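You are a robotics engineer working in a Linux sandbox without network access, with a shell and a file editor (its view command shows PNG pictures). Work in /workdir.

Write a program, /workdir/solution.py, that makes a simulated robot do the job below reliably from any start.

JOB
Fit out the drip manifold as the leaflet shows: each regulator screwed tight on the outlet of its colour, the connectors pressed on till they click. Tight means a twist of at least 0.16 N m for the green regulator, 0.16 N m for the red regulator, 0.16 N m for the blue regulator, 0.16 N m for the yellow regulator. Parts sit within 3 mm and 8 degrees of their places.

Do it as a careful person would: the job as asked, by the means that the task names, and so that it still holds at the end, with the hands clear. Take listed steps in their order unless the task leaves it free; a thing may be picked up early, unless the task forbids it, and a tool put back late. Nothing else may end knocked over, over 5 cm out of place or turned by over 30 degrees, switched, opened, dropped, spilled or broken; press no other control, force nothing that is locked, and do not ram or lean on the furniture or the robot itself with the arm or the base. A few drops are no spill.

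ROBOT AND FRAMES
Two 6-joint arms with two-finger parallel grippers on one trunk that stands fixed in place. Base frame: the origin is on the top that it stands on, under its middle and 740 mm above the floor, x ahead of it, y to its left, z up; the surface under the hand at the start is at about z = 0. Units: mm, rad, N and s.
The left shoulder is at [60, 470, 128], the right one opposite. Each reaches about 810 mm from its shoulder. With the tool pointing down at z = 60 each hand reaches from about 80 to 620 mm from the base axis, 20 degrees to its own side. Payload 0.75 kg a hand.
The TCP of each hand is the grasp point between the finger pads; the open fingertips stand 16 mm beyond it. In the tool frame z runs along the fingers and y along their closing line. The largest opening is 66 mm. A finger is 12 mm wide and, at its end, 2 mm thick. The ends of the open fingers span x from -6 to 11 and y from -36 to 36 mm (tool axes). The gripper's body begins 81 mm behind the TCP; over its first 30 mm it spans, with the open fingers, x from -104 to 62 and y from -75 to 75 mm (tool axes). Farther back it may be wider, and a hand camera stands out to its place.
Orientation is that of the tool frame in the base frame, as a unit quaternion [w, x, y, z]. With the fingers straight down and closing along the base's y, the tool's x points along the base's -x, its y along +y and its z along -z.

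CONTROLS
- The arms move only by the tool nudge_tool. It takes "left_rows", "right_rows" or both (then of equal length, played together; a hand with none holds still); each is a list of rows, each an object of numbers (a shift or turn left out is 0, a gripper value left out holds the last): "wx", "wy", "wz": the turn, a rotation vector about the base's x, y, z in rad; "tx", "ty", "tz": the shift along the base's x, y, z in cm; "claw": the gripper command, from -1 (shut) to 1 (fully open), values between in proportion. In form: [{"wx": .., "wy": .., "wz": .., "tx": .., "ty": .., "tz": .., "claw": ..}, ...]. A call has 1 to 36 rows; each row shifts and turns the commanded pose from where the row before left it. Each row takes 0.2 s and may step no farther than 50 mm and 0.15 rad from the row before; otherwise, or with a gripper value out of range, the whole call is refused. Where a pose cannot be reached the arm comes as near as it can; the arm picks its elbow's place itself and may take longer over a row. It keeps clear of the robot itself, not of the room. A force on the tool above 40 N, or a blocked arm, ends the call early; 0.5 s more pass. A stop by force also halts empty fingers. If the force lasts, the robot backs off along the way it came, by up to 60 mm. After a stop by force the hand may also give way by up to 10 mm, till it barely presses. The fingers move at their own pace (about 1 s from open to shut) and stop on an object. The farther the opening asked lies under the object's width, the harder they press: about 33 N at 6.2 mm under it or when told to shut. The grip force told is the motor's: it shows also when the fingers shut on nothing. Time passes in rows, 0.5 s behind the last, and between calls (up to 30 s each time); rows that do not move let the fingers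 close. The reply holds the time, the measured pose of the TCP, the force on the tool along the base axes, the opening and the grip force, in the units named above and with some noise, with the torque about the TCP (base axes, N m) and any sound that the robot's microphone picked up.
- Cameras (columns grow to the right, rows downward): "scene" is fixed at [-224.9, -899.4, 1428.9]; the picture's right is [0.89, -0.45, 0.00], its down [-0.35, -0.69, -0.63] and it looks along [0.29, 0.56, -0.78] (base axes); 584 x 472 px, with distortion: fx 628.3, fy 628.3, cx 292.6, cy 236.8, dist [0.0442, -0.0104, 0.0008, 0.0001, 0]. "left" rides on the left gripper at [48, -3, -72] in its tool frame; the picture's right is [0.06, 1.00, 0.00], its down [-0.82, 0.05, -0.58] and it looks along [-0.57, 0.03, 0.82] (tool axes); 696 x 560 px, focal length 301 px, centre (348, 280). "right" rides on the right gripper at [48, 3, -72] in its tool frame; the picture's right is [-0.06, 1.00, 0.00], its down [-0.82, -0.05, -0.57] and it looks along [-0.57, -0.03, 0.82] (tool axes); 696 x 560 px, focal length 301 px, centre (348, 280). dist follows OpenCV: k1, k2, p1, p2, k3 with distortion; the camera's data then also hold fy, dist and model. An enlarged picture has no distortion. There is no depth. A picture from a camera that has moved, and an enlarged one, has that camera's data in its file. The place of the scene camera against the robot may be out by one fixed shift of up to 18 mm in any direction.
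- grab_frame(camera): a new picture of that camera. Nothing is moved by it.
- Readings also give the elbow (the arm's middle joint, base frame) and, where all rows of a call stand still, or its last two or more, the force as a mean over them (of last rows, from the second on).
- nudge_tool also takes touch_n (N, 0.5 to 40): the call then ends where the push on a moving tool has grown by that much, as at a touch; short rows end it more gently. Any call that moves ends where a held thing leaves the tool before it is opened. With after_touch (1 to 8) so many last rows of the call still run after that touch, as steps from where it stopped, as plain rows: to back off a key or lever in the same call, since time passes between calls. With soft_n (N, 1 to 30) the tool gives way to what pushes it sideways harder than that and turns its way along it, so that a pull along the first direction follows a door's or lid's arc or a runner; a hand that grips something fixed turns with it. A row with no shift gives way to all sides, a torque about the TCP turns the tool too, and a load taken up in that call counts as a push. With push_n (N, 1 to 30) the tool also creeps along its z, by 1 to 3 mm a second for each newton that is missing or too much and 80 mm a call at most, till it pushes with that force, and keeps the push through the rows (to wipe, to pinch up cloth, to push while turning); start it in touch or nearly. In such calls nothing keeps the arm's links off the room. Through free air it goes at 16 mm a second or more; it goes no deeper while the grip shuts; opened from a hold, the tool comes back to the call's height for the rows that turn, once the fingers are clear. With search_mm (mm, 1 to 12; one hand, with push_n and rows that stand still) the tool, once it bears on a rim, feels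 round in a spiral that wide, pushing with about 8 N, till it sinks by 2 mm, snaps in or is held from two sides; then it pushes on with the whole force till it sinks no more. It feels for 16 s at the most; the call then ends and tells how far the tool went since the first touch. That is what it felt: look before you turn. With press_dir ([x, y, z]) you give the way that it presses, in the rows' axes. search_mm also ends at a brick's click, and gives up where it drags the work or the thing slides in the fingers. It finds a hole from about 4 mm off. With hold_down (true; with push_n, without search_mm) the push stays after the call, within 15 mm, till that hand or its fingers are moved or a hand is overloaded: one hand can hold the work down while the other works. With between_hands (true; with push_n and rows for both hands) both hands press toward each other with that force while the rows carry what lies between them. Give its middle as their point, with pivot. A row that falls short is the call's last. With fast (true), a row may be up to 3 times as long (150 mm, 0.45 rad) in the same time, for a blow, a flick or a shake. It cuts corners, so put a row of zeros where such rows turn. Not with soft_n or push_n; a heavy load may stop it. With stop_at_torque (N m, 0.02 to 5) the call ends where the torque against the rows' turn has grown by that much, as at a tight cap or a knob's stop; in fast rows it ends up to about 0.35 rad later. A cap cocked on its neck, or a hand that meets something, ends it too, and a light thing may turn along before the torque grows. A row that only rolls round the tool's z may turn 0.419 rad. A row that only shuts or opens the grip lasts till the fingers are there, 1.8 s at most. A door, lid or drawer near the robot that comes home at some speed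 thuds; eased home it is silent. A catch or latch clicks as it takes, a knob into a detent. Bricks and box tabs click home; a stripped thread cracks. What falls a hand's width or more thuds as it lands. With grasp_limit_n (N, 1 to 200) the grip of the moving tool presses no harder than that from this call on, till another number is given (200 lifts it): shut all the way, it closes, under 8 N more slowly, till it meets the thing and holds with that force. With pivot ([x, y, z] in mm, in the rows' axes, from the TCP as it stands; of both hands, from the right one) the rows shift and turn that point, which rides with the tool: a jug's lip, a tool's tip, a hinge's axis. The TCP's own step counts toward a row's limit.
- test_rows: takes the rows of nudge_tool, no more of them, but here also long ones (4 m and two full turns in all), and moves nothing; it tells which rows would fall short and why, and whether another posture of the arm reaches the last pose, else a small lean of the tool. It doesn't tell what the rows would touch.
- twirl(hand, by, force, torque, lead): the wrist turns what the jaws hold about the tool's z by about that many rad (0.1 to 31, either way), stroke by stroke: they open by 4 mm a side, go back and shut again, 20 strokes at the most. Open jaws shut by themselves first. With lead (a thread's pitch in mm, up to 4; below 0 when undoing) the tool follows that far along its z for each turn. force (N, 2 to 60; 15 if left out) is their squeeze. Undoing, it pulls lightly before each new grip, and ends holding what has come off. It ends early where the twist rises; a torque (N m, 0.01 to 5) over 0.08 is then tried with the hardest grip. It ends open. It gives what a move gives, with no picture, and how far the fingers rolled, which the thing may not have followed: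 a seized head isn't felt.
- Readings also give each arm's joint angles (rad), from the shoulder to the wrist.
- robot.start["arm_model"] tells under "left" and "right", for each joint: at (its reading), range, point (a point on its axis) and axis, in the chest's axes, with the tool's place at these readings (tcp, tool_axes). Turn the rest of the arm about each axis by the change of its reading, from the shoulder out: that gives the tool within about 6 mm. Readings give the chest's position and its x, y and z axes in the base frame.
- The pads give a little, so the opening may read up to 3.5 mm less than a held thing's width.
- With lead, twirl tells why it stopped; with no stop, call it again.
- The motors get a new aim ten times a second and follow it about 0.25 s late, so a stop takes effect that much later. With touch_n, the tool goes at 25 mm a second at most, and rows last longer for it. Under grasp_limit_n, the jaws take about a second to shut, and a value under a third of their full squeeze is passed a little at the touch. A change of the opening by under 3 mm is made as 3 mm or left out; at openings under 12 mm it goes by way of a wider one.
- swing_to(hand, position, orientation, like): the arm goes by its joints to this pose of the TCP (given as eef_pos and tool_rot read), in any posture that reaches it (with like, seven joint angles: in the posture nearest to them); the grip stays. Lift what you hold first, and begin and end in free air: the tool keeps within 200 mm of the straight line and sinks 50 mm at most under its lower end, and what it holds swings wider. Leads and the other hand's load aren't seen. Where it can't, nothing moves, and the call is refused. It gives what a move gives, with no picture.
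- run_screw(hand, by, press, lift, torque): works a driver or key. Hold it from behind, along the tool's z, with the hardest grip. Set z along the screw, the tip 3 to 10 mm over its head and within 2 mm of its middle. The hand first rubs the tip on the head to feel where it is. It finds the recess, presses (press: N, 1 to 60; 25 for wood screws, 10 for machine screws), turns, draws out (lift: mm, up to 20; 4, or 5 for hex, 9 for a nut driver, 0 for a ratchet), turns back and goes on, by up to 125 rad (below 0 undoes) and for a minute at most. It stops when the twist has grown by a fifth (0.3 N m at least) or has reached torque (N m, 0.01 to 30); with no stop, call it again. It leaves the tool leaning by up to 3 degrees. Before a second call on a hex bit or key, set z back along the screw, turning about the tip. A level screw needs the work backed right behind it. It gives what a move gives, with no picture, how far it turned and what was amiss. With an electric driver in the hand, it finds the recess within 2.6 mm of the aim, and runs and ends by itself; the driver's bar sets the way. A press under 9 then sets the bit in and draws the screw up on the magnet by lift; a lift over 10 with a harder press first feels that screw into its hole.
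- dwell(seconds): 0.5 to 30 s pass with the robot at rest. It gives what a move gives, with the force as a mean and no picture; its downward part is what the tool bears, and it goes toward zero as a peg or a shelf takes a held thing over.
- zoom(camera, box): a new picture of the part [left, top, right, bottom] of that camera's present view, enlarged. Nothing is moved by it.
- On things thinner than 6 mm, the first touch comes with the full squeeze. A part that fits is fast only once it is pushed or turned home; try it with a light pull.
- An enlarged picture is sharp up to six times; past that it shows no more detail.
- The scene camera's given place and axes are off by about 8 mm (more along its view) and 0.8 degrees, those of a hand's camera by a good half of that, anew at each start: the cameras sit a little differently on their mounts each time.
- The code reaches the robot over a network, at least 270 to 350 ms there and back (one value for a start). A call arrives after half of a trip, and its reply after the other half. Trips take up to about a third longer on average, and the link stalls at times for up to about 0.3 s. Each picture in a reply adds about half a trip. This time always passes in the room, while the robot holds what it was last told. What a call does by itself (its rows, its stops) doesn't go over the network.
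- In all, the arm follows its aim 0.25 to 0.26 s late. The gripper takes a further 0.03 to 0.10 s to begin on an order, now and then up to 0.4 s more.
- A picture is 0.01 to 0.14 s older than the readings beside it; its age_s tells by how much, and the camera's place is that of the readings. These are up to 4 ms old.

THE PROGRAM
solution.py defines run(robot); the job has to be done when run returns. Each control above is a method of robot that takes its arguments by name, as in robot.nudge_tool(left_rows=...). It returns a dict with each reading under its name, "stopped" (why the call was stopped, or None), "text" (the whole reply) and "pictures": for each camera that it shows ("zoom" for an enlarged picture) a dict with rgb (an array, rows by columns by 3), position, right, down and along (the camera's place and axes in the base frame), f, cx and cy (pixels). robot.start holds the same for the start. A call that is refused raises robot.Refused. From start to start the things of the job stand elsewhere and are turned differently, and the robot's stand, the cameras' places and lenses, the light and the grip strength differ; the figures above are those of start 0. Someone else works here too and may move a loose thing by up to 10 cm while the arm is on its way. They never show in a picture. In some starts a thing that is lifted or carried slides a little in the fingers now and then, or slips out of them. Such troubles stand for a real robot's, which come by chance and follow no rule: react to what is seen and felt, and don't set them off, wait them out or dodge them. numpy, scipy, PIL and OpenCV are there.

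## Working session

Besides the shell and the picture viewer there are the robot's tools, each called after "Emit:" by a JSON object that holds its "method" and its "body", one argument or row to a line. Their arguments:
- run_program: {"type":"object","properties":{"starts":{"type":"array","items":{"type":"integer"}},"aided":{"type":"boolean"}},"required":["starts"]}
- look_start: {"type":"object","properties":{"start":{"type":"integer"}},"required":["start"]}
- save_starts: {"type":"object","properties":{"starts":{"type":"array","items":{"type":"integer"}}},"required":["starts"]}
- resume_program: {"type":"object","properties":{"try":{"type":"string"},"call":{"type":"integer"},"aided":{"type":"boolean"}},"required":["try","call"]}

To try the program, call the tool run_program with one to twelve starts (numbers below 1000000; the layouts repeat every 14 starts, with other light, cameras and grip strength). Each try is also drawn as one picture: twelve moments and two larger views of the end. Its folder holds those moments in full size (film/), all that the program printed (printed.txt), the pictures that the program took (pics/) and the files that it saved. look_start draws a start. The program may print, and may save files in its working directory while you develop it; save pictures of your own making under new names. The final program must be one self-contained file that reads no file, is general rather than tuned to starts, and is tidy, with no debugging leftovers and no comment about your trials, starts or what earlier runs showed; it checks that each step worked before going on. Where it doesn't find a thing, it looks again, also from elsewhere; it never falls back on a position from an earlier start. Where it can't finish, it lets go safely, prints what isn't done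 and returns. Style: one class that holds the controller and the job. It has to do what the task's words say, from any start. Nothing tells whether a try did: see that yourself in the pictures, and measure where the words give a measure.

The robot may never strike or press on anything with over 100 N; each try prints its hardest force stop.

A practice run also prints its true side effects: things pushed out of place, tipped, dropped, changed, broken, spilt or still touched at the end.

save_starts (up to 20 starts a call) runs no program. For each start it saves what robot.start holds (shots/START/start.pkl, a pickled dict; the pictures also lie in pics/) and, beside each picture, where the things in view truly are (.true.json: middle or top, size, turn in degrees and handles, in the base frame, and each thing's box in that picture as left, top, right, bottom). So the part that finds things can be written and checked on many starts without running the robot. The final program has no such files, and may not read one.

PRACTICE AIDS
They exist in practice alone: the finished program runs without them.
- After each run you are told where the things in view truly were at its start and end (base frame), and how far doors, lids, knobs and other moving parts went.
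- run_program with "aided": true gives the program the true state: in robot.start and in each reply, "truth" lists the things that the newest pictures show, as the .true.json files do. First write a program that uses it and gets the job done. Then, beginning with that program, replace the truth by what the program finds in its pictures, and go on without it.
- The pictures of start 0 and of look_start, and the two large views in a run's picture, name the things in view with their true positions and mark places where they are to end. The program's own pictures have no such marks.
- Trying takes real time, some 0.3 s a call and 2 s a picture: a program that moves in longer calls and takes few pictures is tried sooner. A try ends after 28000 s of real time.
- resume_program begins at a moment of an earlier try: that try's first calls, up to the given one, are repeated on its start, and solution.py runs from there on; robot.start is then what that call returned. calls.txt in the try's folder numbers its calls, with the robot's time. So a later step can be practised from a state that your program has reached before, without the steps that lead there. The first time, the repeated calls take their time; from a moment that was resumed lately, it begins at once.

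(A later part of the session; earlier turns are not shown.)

```bash
cd /workdir; cat src/c_est.py
```

```text
class Unfinished(Exception):
    """A step could not be done."""


class Mishap(Exception):
    """A step went wrong, and may be tried again."""


class ManifoldFitter:
    def __init__(self, robot):
        self.robot = robot
        self.now = robot.start
        self.chest = np.array(robot.start["chest position"])
        self.state, self.cov = np.zeros(0), np.zeros((0, 0))
        self.arms = {hand: self.new_arm(hand) for hand in HANDS}
        self.manifold = self.new_thing("manifold")
        self.parts = [self.new_thing(kind, KINDS[kind].colour or colour)
                      for kind in KINDS for colour in COLOURS]
        self.outlet_colours = []

    # ---- the estimate: arms, cameras and things ----

    def new_unknowns(self, spread):
        first = len(self.state)
        self.state = np.r_[self.state, np.zeros(len(spread))]
        self.cov = np.pad(self.cov, (0, len(spread)))
        self.cov[first:, first:] = np.diag(np.square(spread))
        return slice(first, len(self.state))

    def new_arm(self, hand):
        position, rot, _ = self.reading(hand)
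        picture = self.now["pictures"][hand]
        lens = np.array([47.5, -2.9 * HANDS[hand], -72.0])
        return Record(slot=self.new_unknowns(ARM_SPREAD), model=self.now["arm_model"][hand],
                      lens=lens, lens_axes=rot.T @ self.picture_axes(picture),
                      lens_bias=picture["position"] - position - rot @ lens,
                      last_view=(position, rot), wood=np.array([217.0, 167.0, 111.0]), held=None)

    def new_thing(self, kind, colour=None):
        return Record(kind=kind, colour=colour, shape=SHAPES.get(kind), slot=self.new_unknowns([1.0] * 6),
                      axes=EYE, hand=None, known=False, outlet=None, match=0.0, shown=0.0)

    def reading(self, hand):
        rot = Rotation.from_quat(np.roll(self.now[hand + "_tool_rot"], -1)).as_matrix()
        return np.array(self.now[hand + "_eef_pos"]), rot, np.array(self.now[hand + "_joint angles"])[JOINTS]

    def gap(self, hand):
        return self.now[hand + "_finger_gap"]

    @staticmethod
    def picture_axes(picture):
        return Rotation.from_matrix(np.c_[picture["right"], picture["down"], picture["along"]]).as_matrix()

    def bend(self, hand, chain):
        """The motion that takes the tool from where it is read to where it truly is."""
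        errors = self.state[self.arms[hand].slot]
        levers = np.cross(chain.points[4] - chain.points[1:3], -UP) / 400
        levers = (levers * chain.axes[1:3]).sum(1)
        angles = errors[OFFSETS] + np.r_[0, errors[SAG] * levers, 0, 0, 0]
        rot, shift = EYE, errors[STAND] + errors[SLACK][:3]
        for point, axis, angle in zip(chain.points, chain.axes, angles):
            step = turn(axis * angle)
            rot, shift = rot @ step, shift + rot @ (point - step @ point)
        step = turn(errors[SLACK][3:])
        tcp = rot @ chain.tcp + shift
        return step @ rot, step @ (shift - tcp) + tcp, levers

    def tool(self, hand, reading=None):
        """The tool's true pose, with its twist for each unknown."""
        arm = self.arms[hand]
        position, rot, joints = reading or self.reading(hand)
        chain = forward(arm.model, joints, self.chest)
        bend, shift, levers = self.bend(hand, chain)
        origin = bend @ position + shift
        turns = np.r_[np.cross(chain.points, chain.axes).T, chain.axes.T]
        free = twists(origin, EYE)
        rates = np.zeros((6, len(self.state)))
        rates[:, arm.slot] = np.c_[turns, turns[:, 1:3] * levers, free[:, :3], free, np.zeros((6, 6))]
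        return Record(origin=origin, axes=bend @ rot, rates=rates)

    def camera(self, view):
        arm, tool = self.arms[view.hand], self.tool(view.hand, view.reading)
        mount = self.state[arm.slot][MOUNT]
        eye = tool.origin + tool.axes @ (arm.lens + mount[:3])
        rates = tool.rates.copy()
        rates[:, arm.slot][:, MOUNT] = twists(eye, tool.axes)
        return Record(eye=eye, axes=tool.axes @ turn(mount[3:]) @ arm.lens_axes, f=view.f,
                      centre=view.centre, rates=rates, tool=tool)

    def carrier(self, thing, tool=None):
        """The frame that a thing rides on: a tool, the manifold or the room."""
        if thing.hand:
            return tool or self.tool(thing.hand)
        if thing.outlet is not None:
            return self.pose(self.manifold)
        return Record(origin=np.zeros(3), axes=EYE, rates=np.zeros((6, len(self.state))))

    def pose(self, thing, tool=None):
        """A thing's pose, with its twist for each unknown."""
        frame, values = self.carrier(thing, tool), self.state[thing.slot]
        origin = frame.origin + frame.axes @ values[:3]
        rates = frame.rates.copy()
        rates[:, thing.slot] = twists(origin, frame.axes)
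        return Record(origin=origin, axes=frame.axes @ turn(values[3:]) @ thing.axes, rates=rates)

    def shift(self, thing, origin, axes):
        """Believe a thing to be at this pose, as surely as before."""
        frame = self.carrier(thing)
        self.state = self.state.copy()
        self.state[thing.slot] = np.r_[(origin - frame.origin) @ frame.axes, 0, 0, 0]
        thing.axes, thing.known = frame.axes.T @ axes, True

    def put(self, thing, origin, axes, spread):
        """Believe a thing to be at this pose, within a spread in the frame that it rides on."""
        self.shift(thing, origin, axes)
        self.cov = self.cov.copy()
        self.cov[thing.slot] = self.cov[:, thing.slot] = 0
        self.doubt(thing, spread)

    def doubt(self, thing, spread):
        self.cov = self.cov.copy()
        self.cov[thing.slot, thing.slot] += np.diag(np.square(spread))

    def fade_slack(self, view):
        arm = self.arms[view.hand]
        position, rot, _ = view.reading
        keep = np.exp(-0.05 - length(position - arm.last_view[0]) / 120
                      - length(rotvec(rot @ arm.last_view[1].T)))
        arm.last_view = position, rot
        slack = np.arange(len(self.state))[arm.slot][SLACK]
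        factors = np.ones(len(self.state))
        factors[slack] = keep
        self.state, self.cov = self.state * factors, self.cov * np.outer(factors, factors)
        self.cov[slack, slack] += (1 - keep ** 2) * ARM_SPREAD[SLACK] ** 2

    def correct(self, prior, terms, scales):
        """One robust Gauss-Newton step from the prior on these terms; gives the covariance."""
        step = np.zeros(len(self.state))
        for scale in scales:
            information, pull = np.zeros_like(self.cov), np.zeros_like(step)
            for term in terms:
                residual = term.offsets - term.shifts @ (term.rates @ step)
                weighted = term.shifts.T * term.weights / (1 + (residual / scale) ** 2) ** 2
                information += term.rates.T @ (weighted @ term.shifts) @ term.rates
                pull += term.rates.T @ (weighted @ term.offsets)
            cov = np.linalg.solve(np.eye(len(step)) + self.cov @ information, self.cov)
            step = cov @ (pull + information @ (self.state - prior)) + prior - self.state
        self.state = self.state + step
        return (cov + cov.T) / 2

    def outlet(self, index):
        """The origin of an outlet."""
        manifold = self.pose(self.manifold)
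        return manifold.origin + manifold.axes @ OUTLETS[index]

    def solids(self, tool=None, hand=None):
        """The round things that stand about, or are in this hand, each with its pose."""
        solids = [Record(thing=part, shape=part.shape, **vars(self.pose(part, tool)))
                  for part in self.parts if part.known and part.hand in (None, hand)]
        if self.manifold.known:
            solids += [Record(thing=self.manifold, shape=SHAPES["outlet"], origin=self.outlet(index),
                              axes=self.pose(self.manifold).axes) for index in range(len(OUTLETS))]
        return solids

    # ---- looking ----

    def picture(self, hand, at=None, zoom=2.0):
        """A picture of the hand's camera, enlarged round a point if one is given."""
        arm = self.arms[hand]
        if at is None:
            picture = self.robot.grab_frame(camera=hand)["pictures"][hand]
        else:
            wide = self.robot.start["pictures"][hand]
            size = np.array(wide["rgb"].shape[1::-1])
            whole = Record(hand=hand, reading=None, f=wide["f"], centre=size / 2)
            half = size / 2 / zoom
            middle = np.clip(project(self.camera(whole), at)[0], half, size - half)
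            box = [int(value) for value in np.r_[middle - half, middle + half]]
            picture = self.robot.zoom(camera=hand, box=box)["pictures"]["zoom"]
        rot = self.picture_axes(picture) @ arm.lens_axes.T
        position = picture["position"] - arm.lens_bias - rot @ arm.lens
        rgb = np.ascontiguousarray(picture["rgb"][..., :3])
        wood = wood_colour(rgb) if at is None else None
        if wood is not None:
            arm.wood = wood
        view = Record(hand=hand, reading=(position, rot, self.reading(hand)[2]), gap=self.gap(hand),
                      rgb=rgb, image=opponent_colours(rgb), f=picture["f"], maps=None, masks=None,
                      centre=np.array([picture["cx"], picture["cy"]]) - 0.5,
                      size=np.array(rgb.shape[1::-1]), scale=min(1.0, 300 / picture["f"]))
        return view

    def maps(self, view):
        if view.maps is None:
            view.maps = edge_directions(view.image, view.scale)
        return view.maps

    def masks(self, view):
        if view.masks is None:
            view.masks = colour_masks(view.rgb, self.arms[view.hand].wood)
        return view.masks

    def contours(self, view, things):
        """The edges of these things that the picture ought to show, in each thing's own frame."""
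        camera = self.camera(view)
        tool, solids, contours = camera.tool, self.solids(camera.tool, view.hand), []
        for solid in solids:
            middle, depth = project(camera, solid.origin + solid.axes[:, 2] * solid.shape.height / 2)
            solid.pixel, solid.span = middle, camera.f * (0.6 * solid.shape.height + 20) / depth
            solid.shown = depth > 30 and (abs(middle - view.size / 2) < view.size / 2 + 2 * solid.span).all()
            solid.step = 2.5 * depth / camera.f
        for solid in solids:
            if not solid.shown or not any(solid.thing is thing for thing in things):
                continue
            pose = self.pose(solid.thing, tool)
            points, tangents = outline(solid.shape, (camera.eye - solid.origin) @ solid.axes, solid.step)
            offset = (solid.origin - pose.origin) @ pose.axes
            points = points + offset
            if solid.thing.hand and solid.thing.kind == "collar":
                across = tool.axes[:, 1] @ pose.axes
                points -= np.outer(points @ across, across) * np.clip(1 - view.gap / (2 * solid.shape.radius), 0, 0.3)
            if solid.thing is self.manifold:
                points, tangents = map(np.concatenate, zip((points, tangents), label_edges(offset)))
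            world = pose.origin + points @ pose.axes.T
            shown = (abs(project(camera, world)[0] - view.size / 2) < view.size / 2 - 6).all(1)
            shown &= ~behind_fingers((world - tool.origin) @ tool.axes, (camera.eye - tool.origin) @ tool.axes,
                                     view.gap, -0.5 if solid.thing.hand else 1.2)
            if self.manifold.known:
                frame = self.pose(self.manifold)
                shown &= ~behind_pipe((world - frame.origin) @ frame.axes, (camera.eye - frame.origin) @ frame.axes)
            for other in solids:
                if other.shown and length(other.pixel - solid.pixel) < other.span + 2 * solid.span:
                    shown[shown] = ~behind_shape(other.shape, (world[shown] - other.origin) @ other.axes,
                                                 (camera.eye - other.origin) @ other.axes)
            if shown.sum() >= 20:
                contours.append(Record(thing=solid.thing, points=points[shown], tangents=tangents[shown],
                                       shown=shown.mean()))
        return contours

    def finger_contour(self, view):
        camera = self.camera(view)
        points, tangents = finger_edges(view.gap)
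        pixels = project(camera, camera.tool.origin + points @ camera.tool.axes.T)[0]
        shown = (abs(pixels - view.size / 2) < view.size / 2 - 6).all(1)
        return Record(thing=None, points=points[shown], tangents=tangents[shown])

    def edge_term(self, camera, contour):
        """Where a contour falls in the picture, and how the unknowns move it."""
        pose = self.pose(contour.thing, camera.tool) if contour.thing else camera.tool
        points = pose.origin + contour.points @ pose.axes.T
        pixels, normals, shifts = edge_normals(camera, points, contour.tangents @ pose.axes.T)
        per_mm = camera.f / project(camera, points.mean(0))[1]
        weight = min(1, 40 / len(points)) / (0.4 ** 2 + (0.2 * per_mm) ** 2)
        return Record(pixels=pixels, normals=normals, shifts=shifts, rates=pose.rates - camera.rates,
                      per_mm=per_mm, weights=np.full(len(points), weight))

    def rough_term(self, view, contour):
        """Lay a contour on the edges as a whole, as far as it is uncertain."""
        term = self.edge_term(self.camera(view), contour)
        variance = ((term.shifts @ (term.rates @ self.cov @ term.rates.T)) * term.shifts).sum(1)
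        radius = np.clip((3 * np.sqrt(variance.max()) + term.per_mm) * view.scale, 3, 42)
        pixels = (term.pixels + 0.5) * view.scale - 0.5
        shift, term.score = best_shift(self.maps(view), pixels, term.normals, radius)
        term.offsets = term.normals @ shift / view.scale
        term.weights = term.weights / 10
        return term

    def fit_finely(self, view, contours, prior, radii):
        """Draw each point of the contours to its nearest edge; note how well each then matches."""
        for radius in np.array(radii) / np.sqrt(view.scale):
            camera, before = self.camera(view), self.state
            terms = [self.edge_term(camera, contour) for contour in contours]
            for term in terms:
                term.offsets, term.distinct = nearest_edges(view.image, term.pixels, term.normals, radius)
                term.weights = term.weights * term.distinct
            cov = self.correct(prior, terms, [radius, radius / 2, radius / 2.5])
        for contour, term in zip(contours, terms):
            residual = term.offsets - term.shifts @ (term.rates @ (self.state - before))
            rough = 0.27 if contour.thing and contour.thing.kind in RIBBED else 0.15
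            contour.match = (term.distinct * (abs(residual) < 0.5 + rough * term.per_mm)).mean()
        return cov

    def fit(self, view, things):
        """Correct the estimate by these things' edges; a thing that doesn't match is left out."""
        self.fade_slack(view)
        prior, fingers = self.state, []
        if not self.arms[view.hand].held and view.gap > 15:
            fingers = [contour for contour in [self.finger_contour(view)] if len(contour.points) > 30]
        for thing in things:
            thing.match, thing.shown = 0.0, 0.0
        terms = [self.rough_term(view, contour) for contour in self.contours(view, things)]
        if terms:
            self.correct(prior, terms, np.array([60, 20, 10, 5]) / view.scale)
        contours = self.contours(view, things) + fingers
        if contours:
            self.fit_finely(view, contours, prior, (6, 4.5, 3.5, 3))
        good = [contour for contour in contours if contour.match > GOOD_MATCH]
        if good:
            self.cov = self.fit_finely(view, good, prior, (3, 2.5))
        else:
            self.state = prior
        for contour in contours:
            if contour.thing:
                contour.thing.match = max(contour.thing.match, contour.match)
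                contour.thing.shown = max(contour.thing.shown, contour.shown)
        return contours

    def fit_from(self, view, part, poses, spread):
        """Fit a part from where it is believed to be and, unless that matches clearly, from the
        likeliest of these poses too.  The best fit is kept; tells whether it is to be trusted."""
        before = self.state, self.cov
        results = [(0, 0.0, *before, part.axes)]

        def attempt(bonus):
            self.fit(view, [part])
            results.append((part.match + bonus, part.match, self.state, self.cov, part.axes))
            return part.match > CLEAR_MATCH

        def promise(pose):
            self.state, self.cov = before
            self.put(part, *pose, spread)
            return sum(self.rough_term(view, contour).score for contour in self.contours(view, [part]))

        if not (part.known and attempt(0.04)):
            for pose in sorted(poses, key=promise, reverse=True)[:4]:
                promise(pose)
                if attempt(0):
                    break
        best = max(results, key=lambda result: result[0])
        part.match, part.known = best[1], True
        self.state, self.cov, part.axes = (best if part.match > GOOD_MATCH else results[0])[2:]
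        return part.match > GOOD_MATCH

    def landmarks(self, but=None):
        """The things to fit: a strainer in its outlet lies loose there and shows too little."""
        return [self.manifold] + [part for part in self.parts if part is not but
                                  and not (part.kind == "strainer" and part.outlet is not None)]

    def inspect(self, hand, part, poses, spread):
        """Take an enlarged picture of a part and fit it; tells whether it was made out."""
        view = self.picture(hand, self.middle(part, 0.25 if part.hand else 0.5))
        self.fit(view, self.landmarks(but=part))
        return self.fit_from(view, part, poses, spread)

    def calibrate_mount(self, view):
        """Find the camera's place on the hand from the fingers, the darkest things that it sees."""
        arm, contour, prior = self.arms[view.hand], self.finger_contour(view), self.state
        camera, light = self.camera(view), np.log(view.image[..., 0] + 20)
        points = camera.tool.origin + contour.points @ camera.tool.axes.T
        inward = 4 * self.edge_term(camera, contour).normals
        shifts = 1.5 * np.mgrid[-12:13, -12:13, -14:15].reshape(3, -1).T
        pixels = project(camera, points - (shifts @ camera.tool.axes.T)[:, None])[0]
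        contrast = np.clip(sample(light, pixels - inward) - sample(light, pixels + inward), -0.7, 0.7)
        self.state = prior.copy()
        self.state[arm.slot][MOUNT][:3] += shifts[contrast.mean(1).argmax()]
        cov = self.fit_finely(view, [contour], prior, (8, 6, 4, 3))
        self.state, self.cov = (self.state, cov) if contour.match > CLEAR_MATCH else (prior, self.cov)
        return contour.match > CLEAR_MATCH

    def find_labels(self, view):
        """The four coloured labels in a row, in order along it: (colour, middle, hull) each."""
        camera, height, found = self.camera(view), BOARD + OUTLETS[0, 2] + LABEL[2], []
        for colour in COLOURS:
            for hull, _ in blobs(self.masks(view)[colour]):
                middle, short, long = footprint(camera, hull, height)
                if 12 < short < 29 and 48 < long < 74:
                    found.append(Record(colour=colour, middle=middle))
        for first in found:
            for last in found:
                if 195 < length(first.middle - last.middle) < 285:
                    places = np.linspace(first.middle, last.middle, 4)
                    row = [min(found, key=lambda label: length(label.middle - place)) for place in places]
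                    if len({label.colour for label in row}) == 4 and all(
                            length(label.middle - place) < 15 for label, place in zip(row, places)):
                        yield row

    def find_marks(self, view):
        """The manifold's labels and coloured rings in the picture, and the pose that they suggest."""
        camera = self.camera(view)
        for row in self.find_labels(view):
            along = unit(row[0].middle - row[-1].middle)
            axes = np.c_[np.cross(along, UP), along, UP]
            marks = []
            for label, outlet in zip(row, OUTLETS):
                marks.append((outlet + LABEL, label.middle))
                for hull, _ in blobs(self.masks(view)[label.colour]):
                    middle, short, long = footprint(camera, hull, BOARD + outlet[2] + 6)
                    if 15 < short and 27 < long < 52 and length((middle - label.middle + axes @ LABEL)[:2]) < 25:
                        marks.append((outlet + 6 * UP, middle))
            if len(marks) >= 6:
                points, places = np.repeat(marks, 2, axis=0).transpose(1, 0, 2)
                origin = np.mean([label.middle for label in row], axis=0) - axes @ LABEL
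                return Record(view=view, thing=self.manifold, points=points, pixels=project(camera, places)[0],
                              tangents=np.tile(EYE[:2], (len(marks), 1)), origin=np.r_[origin[:2], BOARD],
                              axes=axes, colours=[label.colour for label in row])
        return None

    def fit_marks(self, sightings):
        """Place the manifold and correct both arms by all sightings of its marks at once."""
        self.put(self.manifold, sightings[0].origin, sightings[0].axes, [60, 60, 0.01, 1e-4, 1e-4, 0.5])
        self.outlet_colours = sightings[0].colours
        prior = self.state
        for scale in (200, 100, 50, 20, 10, 10):
            terms = [self.edge_term(self.camera(marks.view), marks) for marks in sightings]
            for term, marks in zip(terms, sightings):
                term.offsets = ((marks.pixels - term.pixels) * term.normals).sum(1)
                term.weights[:] = (3 * term.per_mm) ** -2
            cov = self.correct(prior, terms, [2 * scale, scale])
        self.cov = cov

    def unexplained(self, view):
        """Where the picture shows neither the fingers nor any known thing."""
        camera = self.camera(view)
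        tool, free = camera.tool, np.zeros(view.size[::-1], np.float32)
        free[3:int(0.62 * view.size[1]), 3:-3] = 1
        hulls, frame = [], self.pose(self.manifold)
        for solid in self.solids(tool, view.hand):
            rings = [circle(12) * (radius + 2.5) + UP * z for radius, z in solid.shape.rows[:, :2]]
            hulls.append(solid.origin + np.concatenate(rings) @ solid.axes.T)
        labels = [(outlet + LABEL - [11, 32, 0], outlet + LABEL + [11, 32, 1]) for outlet in OUTLETS]
        for low, high in [PIPE] + labels:
            box = np.array(np.meshgrid(*zip(low, high))).reshape(3, -1).T
            hulls.append(frame.origin + box @ frame.axes.T)
        for side in (1, -1):
            corners = np.array([(10, -1, 17), (-3, -1, 17), (10, 3, 17), (-26, 4, -45), (19, 4, -40),
                                (19, 30, -40), (22, 60, -50)])
            hulls.append(tool.origin + ((corners + [0, view.gap / 2, 0]) * [1, side, 1]) @ tool.axes.T)
        for hull in hulls:
            pixels, depth = project(camera, hull)
            if depth.min() > 5:
                cv2.fillConvexPoly(free, cv2.convexHull(np.round(pixels).astype(np.int32)), 0)
        return free

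    def ground(self, view, place, radius):
        """The height of what a thing stands on, and how doubtful that is."""
        frame = self.pose(self.manifold)
        x, y, _ = (place - frame.origin) @ frame.axes
        if PLATE[0][0] < x < PLATE[1][0] and PLATE[0][1] < y < PLATE[1][1]:
            return BOARD + PLATE[1][2], 4.0
        ring = np.r_[place[:2], BOARD / 2] + radius * circle(24)
        wood = sample(self.masks(view)["wood"].astype(np.float32), project(self.camera(view), ring[None])[0])
        return (BOARD if wood.mean() > 0.3 else 0.0), (0.1 if abs(wood.mean() - 0.45) > 0.35 else 3.0)

    def missing(self):
        return [part for part in self.parts if not part.known]

    def try_patch(self, view, part, pixel, free):
        """See whether a patch is this part, standing or lying, and make sure in an enlarged picture."""
        camera, before = self.camera(view), (self.state, self.cov)
        height, radius = part.shape.height, part.shape.radius
        floor, doubt = self.ground(view, cast(camera, pixel[None], BOARD + radius)[0], radius + 14)
        foot = cast(camera, pixel[None], floor + 0.6 * height)[0] - 0.6 * height * UP
        centre = cast(camera, pixel[None], floor + radius)[0]
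        lying = [(centre - 0.6 * height * way, between(UP, way)) for way in circle(16)]
        self.put(part, foot, EYE, [7, 7, doubt, 0.001, 0.001, 0.001])
        self.fit_from(view, part, lying, [7, 7, 1 + doubt, 0.04, 0.04, 0.2])
        axis = project(camera, np.array([self.middle(part, share) for share in np.linspace(0, 1, 9)]))[0]
        in_view = sample(free, axis[None]).mean()
        self.log('   patch', part.kind, part.colour, pixel, '%.2f %.2f' % (part.match, in_view), self.pose(part).origin, self.pose(part).axes[:, 2], doubt)
        if part.match > FOUND_MATCH and in_view > 0.75:
            self.fit(self.picture(view.hand, self.middle(part), 3.0), [part])
            self.log('   confirm', '%.2f' % part.match)
            if part.match > FOUND_MATCH:
                return
        self.state, self.cov = before
        part.known = False

    def find_parts(self, view):
        """Try the picture's unexplained patches for the missing parts whose colours they show."""
        camera, free = self.camera(view), self.unexplained(view)
        per_mm = camera.f / camera.eye[2]
        for pixel in busy_pixels(view.image, free, 27 * per_mm)[:20]:
            x, y, _ = cast(camera, pixel[None], BOARD)[0] - self.chest
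            if not (20 < x < 540 and abs(y) < 520 and np.hypot(x, y) > POLE):
                continue
            window = pixel + per_mm * np.mgrid[-20:21, -20:21].T
            tried = set()
            for part in sorted(self.missing(), key=lambda part: part.kind != "regulator"):
                patch = sample(self.masks(view)[part.colour] * free, window)
                if (part.kind, part.colour) in tried or patch.sum() < 25 or not sample(free, pixel[None, None]):
                    continue
                tried.add((part.kind, part.colour))
                self.try_patch(view, part, pixel, free)
                if part.known:
                    free = self.unexplained(view)

    def middle(self, part, share=0.5):
        pose = self.pose(part)
        return pose.origin + pose.axes[:, 2] * share * part.shape.height

    def take_stock(self, view):
        """Fit all that the picture shows, forget loose parts that are gone, and look for the missing."""
        self.fit(view, self.landmarks())
        for part in self.parts:
            if part.outlet is None and not part.hand and part.shown > 0.4 and part.match < 0.25:
                part.known = False
        if self.missing():
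            self.find_parts(view)
```

```bash
cd /workdir; cat src/d_move.py; cat src/e_job.py
```

```text
    # ---- moving ----

    def call(self, control, **arguments):
        """Use a control; tells why it stopped short, if it did."""
        self.now = getattr(self.robot, control)(**arguments)
        return self.now["stopped"]

    def aim(self, hand, origin, axes):
        """What the arm has to read for the tool truly to be at this pose."""
        joints = self.reading(hand)[2]
        for _ in range(30):
            chain = forward(self.arms[hand].model, joints, self.chest)
            bend, shift, _ = self.bend(hand, chain)
            position, rot = (origin - shift) @ bend, bend.T @ axes
            error = np.r_[(position - chain.tcp) / 200, rotvec(rot @ chain.rot.T)]
            if length(error) < 1e-3:
                break
            rates = np.r_[np.cross(chain.axes, chain.tcp - chain.points).T / 200, chain.axes.T]
            step = np.linalg.solve(rates.T @ rates + 0.002 * np.eye(6), rates.T @ error)
            joints = joints + step * min(1, 0.4 / abs(step).max())
        return position, rot

    def stretch(self, hand, origin, axes):
        """How far the wrist would be from the shoulder."""
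        position, rot = self.aim(hand, origin, axes)
        return length(position - WRIST * rot[:, 2] - self.chest - self.arms[hand].model["point"][1])

    def play(self, hand, rows, **options):
        for first in range(0, len(rows), 36):
            if self.call("nudge_tool", **{hand + "_rows": rows[first:first + 36]}, **options):
                raise Mishap(self.now["stopped"])

    def glide(self, hand, poses, pace=30.0, opening=None):
        """Move the tool through these true poses, by so many mm a row."""
        position, rot, _ = self.reading(hand)
        rows = []
        for origin, axes in poses:
            goal, goal_rot = self.aim(hand, origin, axes)
            shift, spin = goal - position, rotvec(goal_rot @ rot.T)
            count = int(max(length(shift) / pace, length(spin) / 0.14)) + 1
            rows += [row(shift / count, spin / count)] * count
            position, rot = goal, goal_rot
        if opening is not None:
            rows[0] = dict(rows[0], claw=claw(opening))
        self.play(hand, rows)

    def roll(self, hand, angle):
        """Turn the wrist's last joint to this reading."""
        _, _, joints = self.reading(hand)
        spin = forward(self.arms[hand].model, joints, self.chest).axes[-1] * (angle - joints[-1])
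        count = int(length(spin) / 0.14) + 1
        self.play(hand, [row(np.zeros(3), spin / count)] * count)

    def set_opening(self, hand, opening, **options):
        self.call("nudge_tool", **{hand + "_rows": [{"claw": claw(opening)}]}, **options)

    def miss(self, hand, point, goal):
        """From a point that rides on the tool to its goal."""
        tool = self.tool(hand)
        return goal - tool.origin - tool.axes @ point

    def push(self, hand):
        return self.now[hand + "_contact_force"][2]

    def sink(self, hand, point, goal, axes, step):
        """Bring a point on the tool straight over its goal and a step down.

        It never goes up, for the joints have play and the tool would jump.
        """
        above = -self.miss(hand, point, goal)[2]
        step = np.clip(step, 0, max(above + 0.5, 0))
        self.glide(hand, [(goal + UP * (above - step) - axes @ point, axes)], max(3, step / 3))

    def close_in(self, hand, point, goal, axes, aside):
        """Sink toward the goal till the point is just over it, and no farther off than aside."""
        for _ in range(8):
            miss = self.miss(hand, point, goal)
            if length(miss[:2]) < aside and miss[2] > -8:
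                return
            self.sink(hand, point, goal, axes, 0.4 * (-miss[2] - 1))

    def lower(self, hand, point, goal, axes, step=5.0):
        """Sink the point to its goal, or till the tool bears on something; tells how far it is short."""
        free = [self.push(hand)]
        for _ in range(16):
            above = -self.miss(hand, point, goal)[2]
            if above < 0.7 or self.push(hand) > max(np.median(free), 0) + TOUCH:
                break
            free.append(self.push(hand))
            self.sink(hand, point, goal, axes, step)
        return -self.miss(hand, point, goal)[2]

    def rise(self, hand, height):
        """Go straight up till the TCP is at about this height."""
        tool = self.tool(hand)
        for extra in (10, 3):
            if self.tool(hand).origin[2] < height - 6:
                self.glide(hand, [(np.r_[tool.origin[:2], height + extra], tool.axes)], 15)

    def obstacles(self, but=None):
        """Upright cylinders (x, y, radius, top) round all that stands on the table."""
        cylinders = [(*self.chest[:2], 50.0, 70.0)]
        for solid in self.solids():
            if solid.thing is not but:
                tilt = length(solid.axes[:2, 2])
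                for height in np.linspace(0, solid.shape.height, 2 + int(4 * tilt)):
                    centre = solid.origin + solid.axes[:, 2] * height
                    cylinders.append((*centre[:2], solid.shape.radius, centre[2] + solid.shape.radius * tilt))
        if self.manifold.known:
            frame = self.pose(self.manifold)
            for y in np.linspace(-170, 170, 18):
                for x, radius, top in ((0, 24, 62), (-45, 17, 19), (30, 17, 19)):
                    centre = frame.origin + frame.axes @ [x, y, top]
                    cylinders.append((*centre[:2], radius, centre[2]))
        return np.array(cylinders)

    def clearance(self, origin, axes, opening, but=None):
        """How far the gripper would stay from everything, there and on its way down to there."""
        points = [(x, side * (opening / 2 + 2 + 0.46 * up), TIP - up) for side in (1, -1)
                  for up in (0, 10, 20, 35, 50, 70) for x in (-2 - 0.37 * up, 3, 9 + 0.19 * up)]
        points += [(x, y, -81) for x in (-25, 10, 45) for y in np.linspace(-75, 75, 7)]
        points += [(x, y, -81) for x in (-104, -65, 62) for y in (-30, 0, 30)]
        points = origin + np.array(points) @ axes.T
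        cylinders = np.r_[self.obstacles(but), [(*self.chest[:2], 35.0, 1000.0)]]
        aside = np.linalg.norm(points[:, None, :2] - cylinders[:, :2], axis=2) - cylinders[:, 2]
        return np.maximum(aside, points[:, 2:] - cylinders[:, 3]).min()

    def best_yaw(self, hand, place, point, opening, but=None):
        """The tool's orientation, pointing down, with the most room for a point on it at this place."""
        def merit(yaw):
            return min(self.clearance(place - downward(yaw) @ point, downward(yaw), opening, but), 20) - 3 * abs(yaw)
        return downward(max(np.radians(np.arange(-105, 61, 15)) * HANDS[hand], key=merit))

    def overhang(self, hand):
        """How far the fingers, or what they hold, reach below the TCP."""
        held = self.arms[hand].held
        return max(TIP, self.tool(hand).origin[2] - self.pose(held).origin[2] if held else 0)

    def travel(self, hand, origin, axes, opening=None):
        """Go up, across above all that is in the way, and down to this pose."""
        here = self.tool(hand)
        cylinders, way = self.obstacles(), origin[:2] - here.origin[:2]
        along = np.clip((cylinders[:, :2] - here.origin[:2]) @ way / max(way @ way, 1), 0, 1)
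        aside = np.linalg.norm(here.origin[:2] + along[:, None] * way - cylinders[:, :2], axis=1) - cylinders[:, 2]
        top = max(BOARD + SHAPES["regulator"].height, (cylinders[:, 3] - 1.5 * np.maximum(aside - 45, 0)).max())
        height = top + self.overhang(hand) + 22
        self.rise(hand, height)
        above = np.r_[origin[:2], max(origin[2], height)]
        self.glide(hand, [(above, axes)], 30 if self.arms[hand].held else 45, opening)
        if above[2] > origin[2] + 3:
            self.glide(hand, [(origin, axes)], 15)

    def park(self, hand):
        place = np.array([230.0, 380.0 * HANDS[hand], 220.0])
        if length(self.tool(hand).origin - place) > 60:
            self.travel(hand, place, downward(0))

    def make_room(self, hand):
        self.park(OTHER[hand])

    def go_and_look(self, hand, x, y, z, yaw):
        """Take the hand to a viewpoint, given for the left one and mirrored for the right."""
        self.make_room(hand)
        self.travel(hand, np.array([x, y * HANDS[hand], z], float), downward(yaw * HANDS[hand]), 66)
        return self.picture(hand)

    def survey(self):
        """Calibrate both arms on the manifold, and find the parts."""
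        sightings = []
        for hand in HANDS:
            calibrated, found = False, 0
            for viewpoint in MANIFOLD_VIEWS:
                view = self.go_and_look(hand, *viewpoint)
                calibrated = calibrated or self.calibrate_mount(view)
                marks = self.find_marks(view)
                if marks and (not sightings or marks.colours == sightings[0].colours):
                    sightings.append(marks)
                    found += 1
                if found == 3:
                    break
            if not (found and calibrated):
                raise Unfinished("the %s hand's camera doesn't find the manifold" % hand)
        self.fit_marks(sightings)
        for marks in sightings:
            self.fit(marks.view, [self.manifold])
        for hand in reversed(HANDS):
            for viewpoint in TABLE_VIEWS[:3]:
                self.take_stock(self.go_and_look(hand, *viewpoint))

    # ---- handling ----

    def grip_point(self, part):
        """Where the part's foot is in the tool's frame when it is held."""
        kind = KINDS[part.kind]
        return np.array([kind.offset, 0, TIP + kind.tips])

    def reach(self, hand, part, foot):
        """The arm's stretch with the part held a little above this place."""
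        return self.stretch(hand, foot + 25 * UP - downward(0) @ self.grip_point(part), downward(0))

    def pick(self, hand, part):
        kind, point = KINDS[part.kind], self.grip_point(part)
        opening, over = kind.width + 22, UP * (part.shape.height - kind.tips)
        self.make_room(hand)
        for _ in range(3):
            foot = self.pose(part).origin
            axes = self.best_yaw(hand, foot, point, opening, part)
            self.travel(hand, foot + over + 32 * UP - axes @ point, axes, opening)
            self.doubt(part, [2, 2, 0, 0, 0, 0])
            self.take_stock(self.picture(hand))
            if part.match < GOOD_MATCH or length(self.pose(part).origin - foot) > 15:
                part.known = part.known and part.match > GOOD_MATCH
                raise Mishap("the %s isn't where it was" % part.kind)
            if self.clearance(foot - axes @ point, axes, opening, part) > 8:
                break
        self.sink(hand, point, self.pose(part).origin + over + 12 * UP, axes, 40)
        self.doubt(part, [0.5, 0.5, 0, 0, 0, 0])
        self.look(hand, self.middle(part))
        if part.match < GOOD_MATCH:
            raise Mishap("the %s isn't where it was" % part.kind)
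        foot = self.pose(part).origin
        self.close_in(hand, point, foot + over, axes, 3)
        if over[2] > 15:
            self.lower(hand, point, foot + 10 * UP, axes, 12)
        self.close_in(hand, point, foot, axes, 1.0)
        if self.lower(hand, point, foot, axes) > 3:
            raise Mishap("the fingers don't get down to the %s" % part.kind)
        pose = self.pose(part)
        self.set_opening(hand, kind.shut, grasp_limit_n=kind.squeeze)
        if not -4.5 < self.gap(hand) - kind.width < 4:
            part.known = False
            raise Mishap("the fingers don't hold the %s" % part.kind)
        tool = self.tool(hand)
        centred = pose.origin - tool.axes[:, 1] * ((pose.origin - tool.origin) @ tool.axes[:, 1])
        self.put(part, centred, pose.axes, [1, 0.7, 1, 0.02, 0.03, 0.001], hand)
        self.arms[hand].held = part

    def check_hold(self, hand, doubt):
        """See how the held part sits in the fingers now."""
        part = self.arms[hand].held
        view = self.picture(hand, self.middle(part, 0.25))
        before = self.state, self.cov.copy()
        for factor in (doubt, 3, 8):
            self.state, self.cov = before[0], before[1].copy()
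            self.doubt(part, factor * np.array([0.7, 0.2, 0.7, 0.005, 0.02, 0]))
            self.fit(view, [self.manifold] + self.parts)
            if part.match > GOOD_MATCH:
                return
        raise Mishap("the %s isn't in the fingers as it was" % part.kind)

    def carried(self, hand, axes):
        """The held part's foot in the tool's frame, and the nearest orientation that stands it upright."""
        part, tool = self.arms[hand].held, self.tool(hand)
        pose = self.pose(part)
        return self.state[part.slot][:3].copy(), between(axes @ tool.axes.T @ pose.axes[:, 2], UP) @ axes

    def line_up(self, hand, goal, axes, aside):
        """Bring the held part's foot just over the goal, which each look may correct."""
        point, axes = self.carried(hand, axes)
        self.travel(hand, goal() + 30 * UP - axes @ point, axes)
        self.check_hold(hand, 1.5)
        point, axes = self.carried(hand, axes)
        self.sink(hand, point, goal() + 12 * UP, axes, 40)
        self.check_hold(hand, 0.5)
        point, axes = self.carried(hand, axes)
        self.close_in(hand, point, goal(), axes, aside)
        return point, axes

    def release(self, hand):
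        """Count the held part as standing where it is."""
        part = self.arms[hand].held
        pose = self.pose(part)
        self.arms[hand].held = None
        self.put(part, pose.origin, pose.axes, [1, 1, 1.5, 0.03, 0.03, 0.001])

    def withdraw(self, hand, part):
        """Open the fingers, lift them off the part and look at it."""
        self.set_opening(hand, KINDS[part.kind].width + 24)
        self.rise(hand, self.middle(part, 1)[2] + TIP + 15)
        self.look(hand, self.middle(part))

    def free_spot(self):
        """A place that both hands reach, with room for them."""
        spots = [np.array([x, y, 0.0]) for x in (140, 115) for y in (0, 30, -30, 60, -60)]
        return max(spots, key=lambda spot: min(self.clearance(spot + 20 * UP, downward(0), 30), 30) - abs(spot[1]) / 20
                   + spot[0] / 20)

    def set_down(self, hand, place):
        part = self.arms[hand].held
        axes = self.best_yaw(hand, place, self.grip_point(part), KINDS[part.kind].width + 24)
        point, axes = self.line_up(hand, lambda: place, axes, 4)
        self.lower(hand, point, place - UP, axes, 4)
        self.release(hand)
        self.put(part, np.r_[self.pose(part).origin[:2], place[2]], EYE, [1.5, 1.5, 0.5, 0.001, 0.001, 0.001])
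        self.withdraw(hand, part)

    def offset(self, part, index):
        """How far a part is beside its outlet's axis and above its seat, and its tilt."""
        pose = self.pose(part)
        offset = pose.origin - self.outlet(index)
        return length(offset[:2]), offset[2] - KINDS[part.kind].seat, np.arccos(min(1, pose.axes[2, 2]))

    def is_tight(self, hand):
        """Grip hard and try to turn on: what is tight resists with more than the twist asked for."""
        self.set_opening(hand, 0, grasp_limit_n=200)
        rows = [row(np.zeros(3), 0.03 * self.reading(hand)[1][:, 2])] * 12
        before = self.reading(hand)[2][-1]
        stopped = self.call("nudge_tool", **{hand + "_rows": rows}, stop_at_torque=PROOF_TWIST)
        self.log('proof', before - self.reading(hand)[2][-1], self.now[hand + '_ft_torque'], self.now[hand + '_finger_force'])
        return "torque" in (stopped or "")

    def screw(self, hand, part, index):
        """Turn a regulator that stands on its thread till it is tight."""
        point, roll, tight = self.grip_point(part), self.reading(hand)[2][-1], False
        for _ in range(7):
            stopped = self.call("twirl", hand=hand, by=8.0, force=20, torque=TWIST, lead=PITCH)
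            self.doubt(self.manifold, [0.5, 0.5, 0, 0, 0, 0.003])
            self.doubt(part, [1, 1, 2, 0.02, 0.02, 0])
            self.look(hand, self.middle(part))
            self.log('twirl', stopped, self.now['fingers rolled'], np.array(self.offset(part, index)), self.miss(hand, point, self.pose(part).origin),
                     self.tool(hand).axes[:2, 2] * 57.3, self.gap(hand), self.reading(hand)[2][-1])
            tool, foot = self.tool(hand), self.pose(part).origin
            axes = between(tool.axes[:, 2], -UP) @ tool.axes
            for _ in range(3):
                if length(self.miss(hand, point, foot)[:2]) > 1.2:
                    self.sink(hand, point, foot, axes, 0)
            tight = bool(stopped) and self.is_tight(hand)
            if tight:
                break
        self.withdraw(hand, part)
        self.roll(hand, roll)
        return tight

    def press(self, hand):
        """Push the held connector home; tells whether it clicked."""
        for force in (26, 30, 30):
            self.call("nudge_tool", **{hand + "_rows": [row(np.zeros(3), np.zeros(3))] * 8}, push_n=force)
            self.log('press', force, self.pose(self.arms[hand].held).origin[2] - 69, self.now[hand + '_contact_force'], self.gap(hand))
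            if self.now.get("heard"):
                return True
        return False

    def mount(self, hand, index):
        """Put the held part on an outlet and make it fast."""
        part = self.arms[hand].held
        kind = KINDS[part.kind]
        point, axes = self.line_up(hand, lambda: self.outlet(index) + kind.mouth * UP, downward(0), 0.8)
        short = self.lower(hand, point, self.outlet(index) + kind.rest * UP, axes)
        self.log('lowered', short, self.miss(hand, point, self.outlet(index)))
        fast = part.kind != "connector" or self.press(hand)
        self.release(hand)
        if part.kind == "regulator":
            fast = self.screw(hand, part, index)
        else:
            if part.kind == "connector":
                self.put(part, self.outlet(index) + kind.seat * UP, EYE, [1, 1, 2, 0.02, 0.02, 0.001])
            self.withdraw(hand, part)
        self.log('fast', fast)
        aside, above, tilt = self.offset(part, index)
        self.log('RESULT', part.kind, index, 'aside %.1f above %.1f tilt %.1f match %.2f' % (aside, above, tilt * 57.3, part.match))
        if part.match < GOOD_MATCH or aside > 3 or above > 3 or tilt > 0.14:
            raise Mishap("the %s doesn't sit on its outlet" % part.kind)
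        part.outlet = index

    # ---- the job ----

    def candidates(self, kind, index):
        colour = KINDS[kind].colour or self.outlet_colours[index]
        return [part for part in self.parts if (part.kind, part.colour) == (kind, colour) and part.outlet is None]

    def choose(self, kind, index):
        """The part to go on this outlet: one in a hand, or else the nearest; search if none is known."""
        viewpoints = [(hand, viewpoint) for hand in HANDS for viewpoint in TABLE_VIEWS]
        side = self.pose(self.candidates(kind, index)[0]).origin[1]
        for hand, viewpoint in sorted(viewpoints, key=lambda item: -HANDS[item[0]] * side):
            known = [part for part in self.candidates(kind, index) if part.known]
            if known:
                return min(known, key=lambda part: (not part.hand, length(self.pose(part).origin - self.outlet(index))))
            self.take_stock(self.go_and_look(hand, *viewpoint))
        raise Unfinished("no %s is to be found" % kind)

    def advance(self, part, index):
        """Take a part one step nearer to sitting on its outlet."""
        mouth = self.outlet(index) + KINDS[part.kind].mouth * UP
        if not part.hand:
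            foot = self.pose(part).origin
            self.pick(min(HANDS, key=lambda hand: (max(self.reach(hand, part, foot), STRETCH),
                                                   self.reach(hand, part, mouth))), part)
        if self.reach(part.hand, part, mouth) < max(STRETCH, self.reach(OTHER[part.hand], part, mouth)):
            self.mount(part.hand, index)
        else:
            self.set_down(part.hand, self.free_spot())

    def recover(self):
        """After a mishap: see whether a held part is still held, and get the hands clear."""
        for hand, arm in self.arms.items():
            if arm.held:
                try:
                    self.check_hold(hand, 1.5)
                except Mishap:
                    part = arm.held
                    self.release(hand)
                    part.known = False
            if not arm.held:
                self.set_opening(hand, 66)
                self.rise(hand, 170)

    def fit_outlet(self, kind, index):
        for _ in range(8):
            part = self.choose(kind, index)
            self.save('%s%d_%d' % (kind, index, self.robot.n))
            try:
                self.advance(part, index)
            except Mishap as mishap:
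                self.log('MISHAP', mishap)
                self.save('mishap_%d' % self.robot.n)
                self.recover()
            if part.outlet is not None:
                return
        raise Unfinished("the %s doesn't go on" % kind)

    def work(self):
        self.survey()
        order = sorted(range(len(OUTLETS)), key=lambda index: abs(self.outlet(index)[1] - self.chest[1]))
        for kind in KINDS:
            for index in order:
                try:
                    self.fit_outlet(kind, index)
                except Unfinished as reason:
                    print("Not done on the %s outlet: %s." % (self.outlet_colours[index], reason))
        for hand in HANDS:
            self.park(hand)
```

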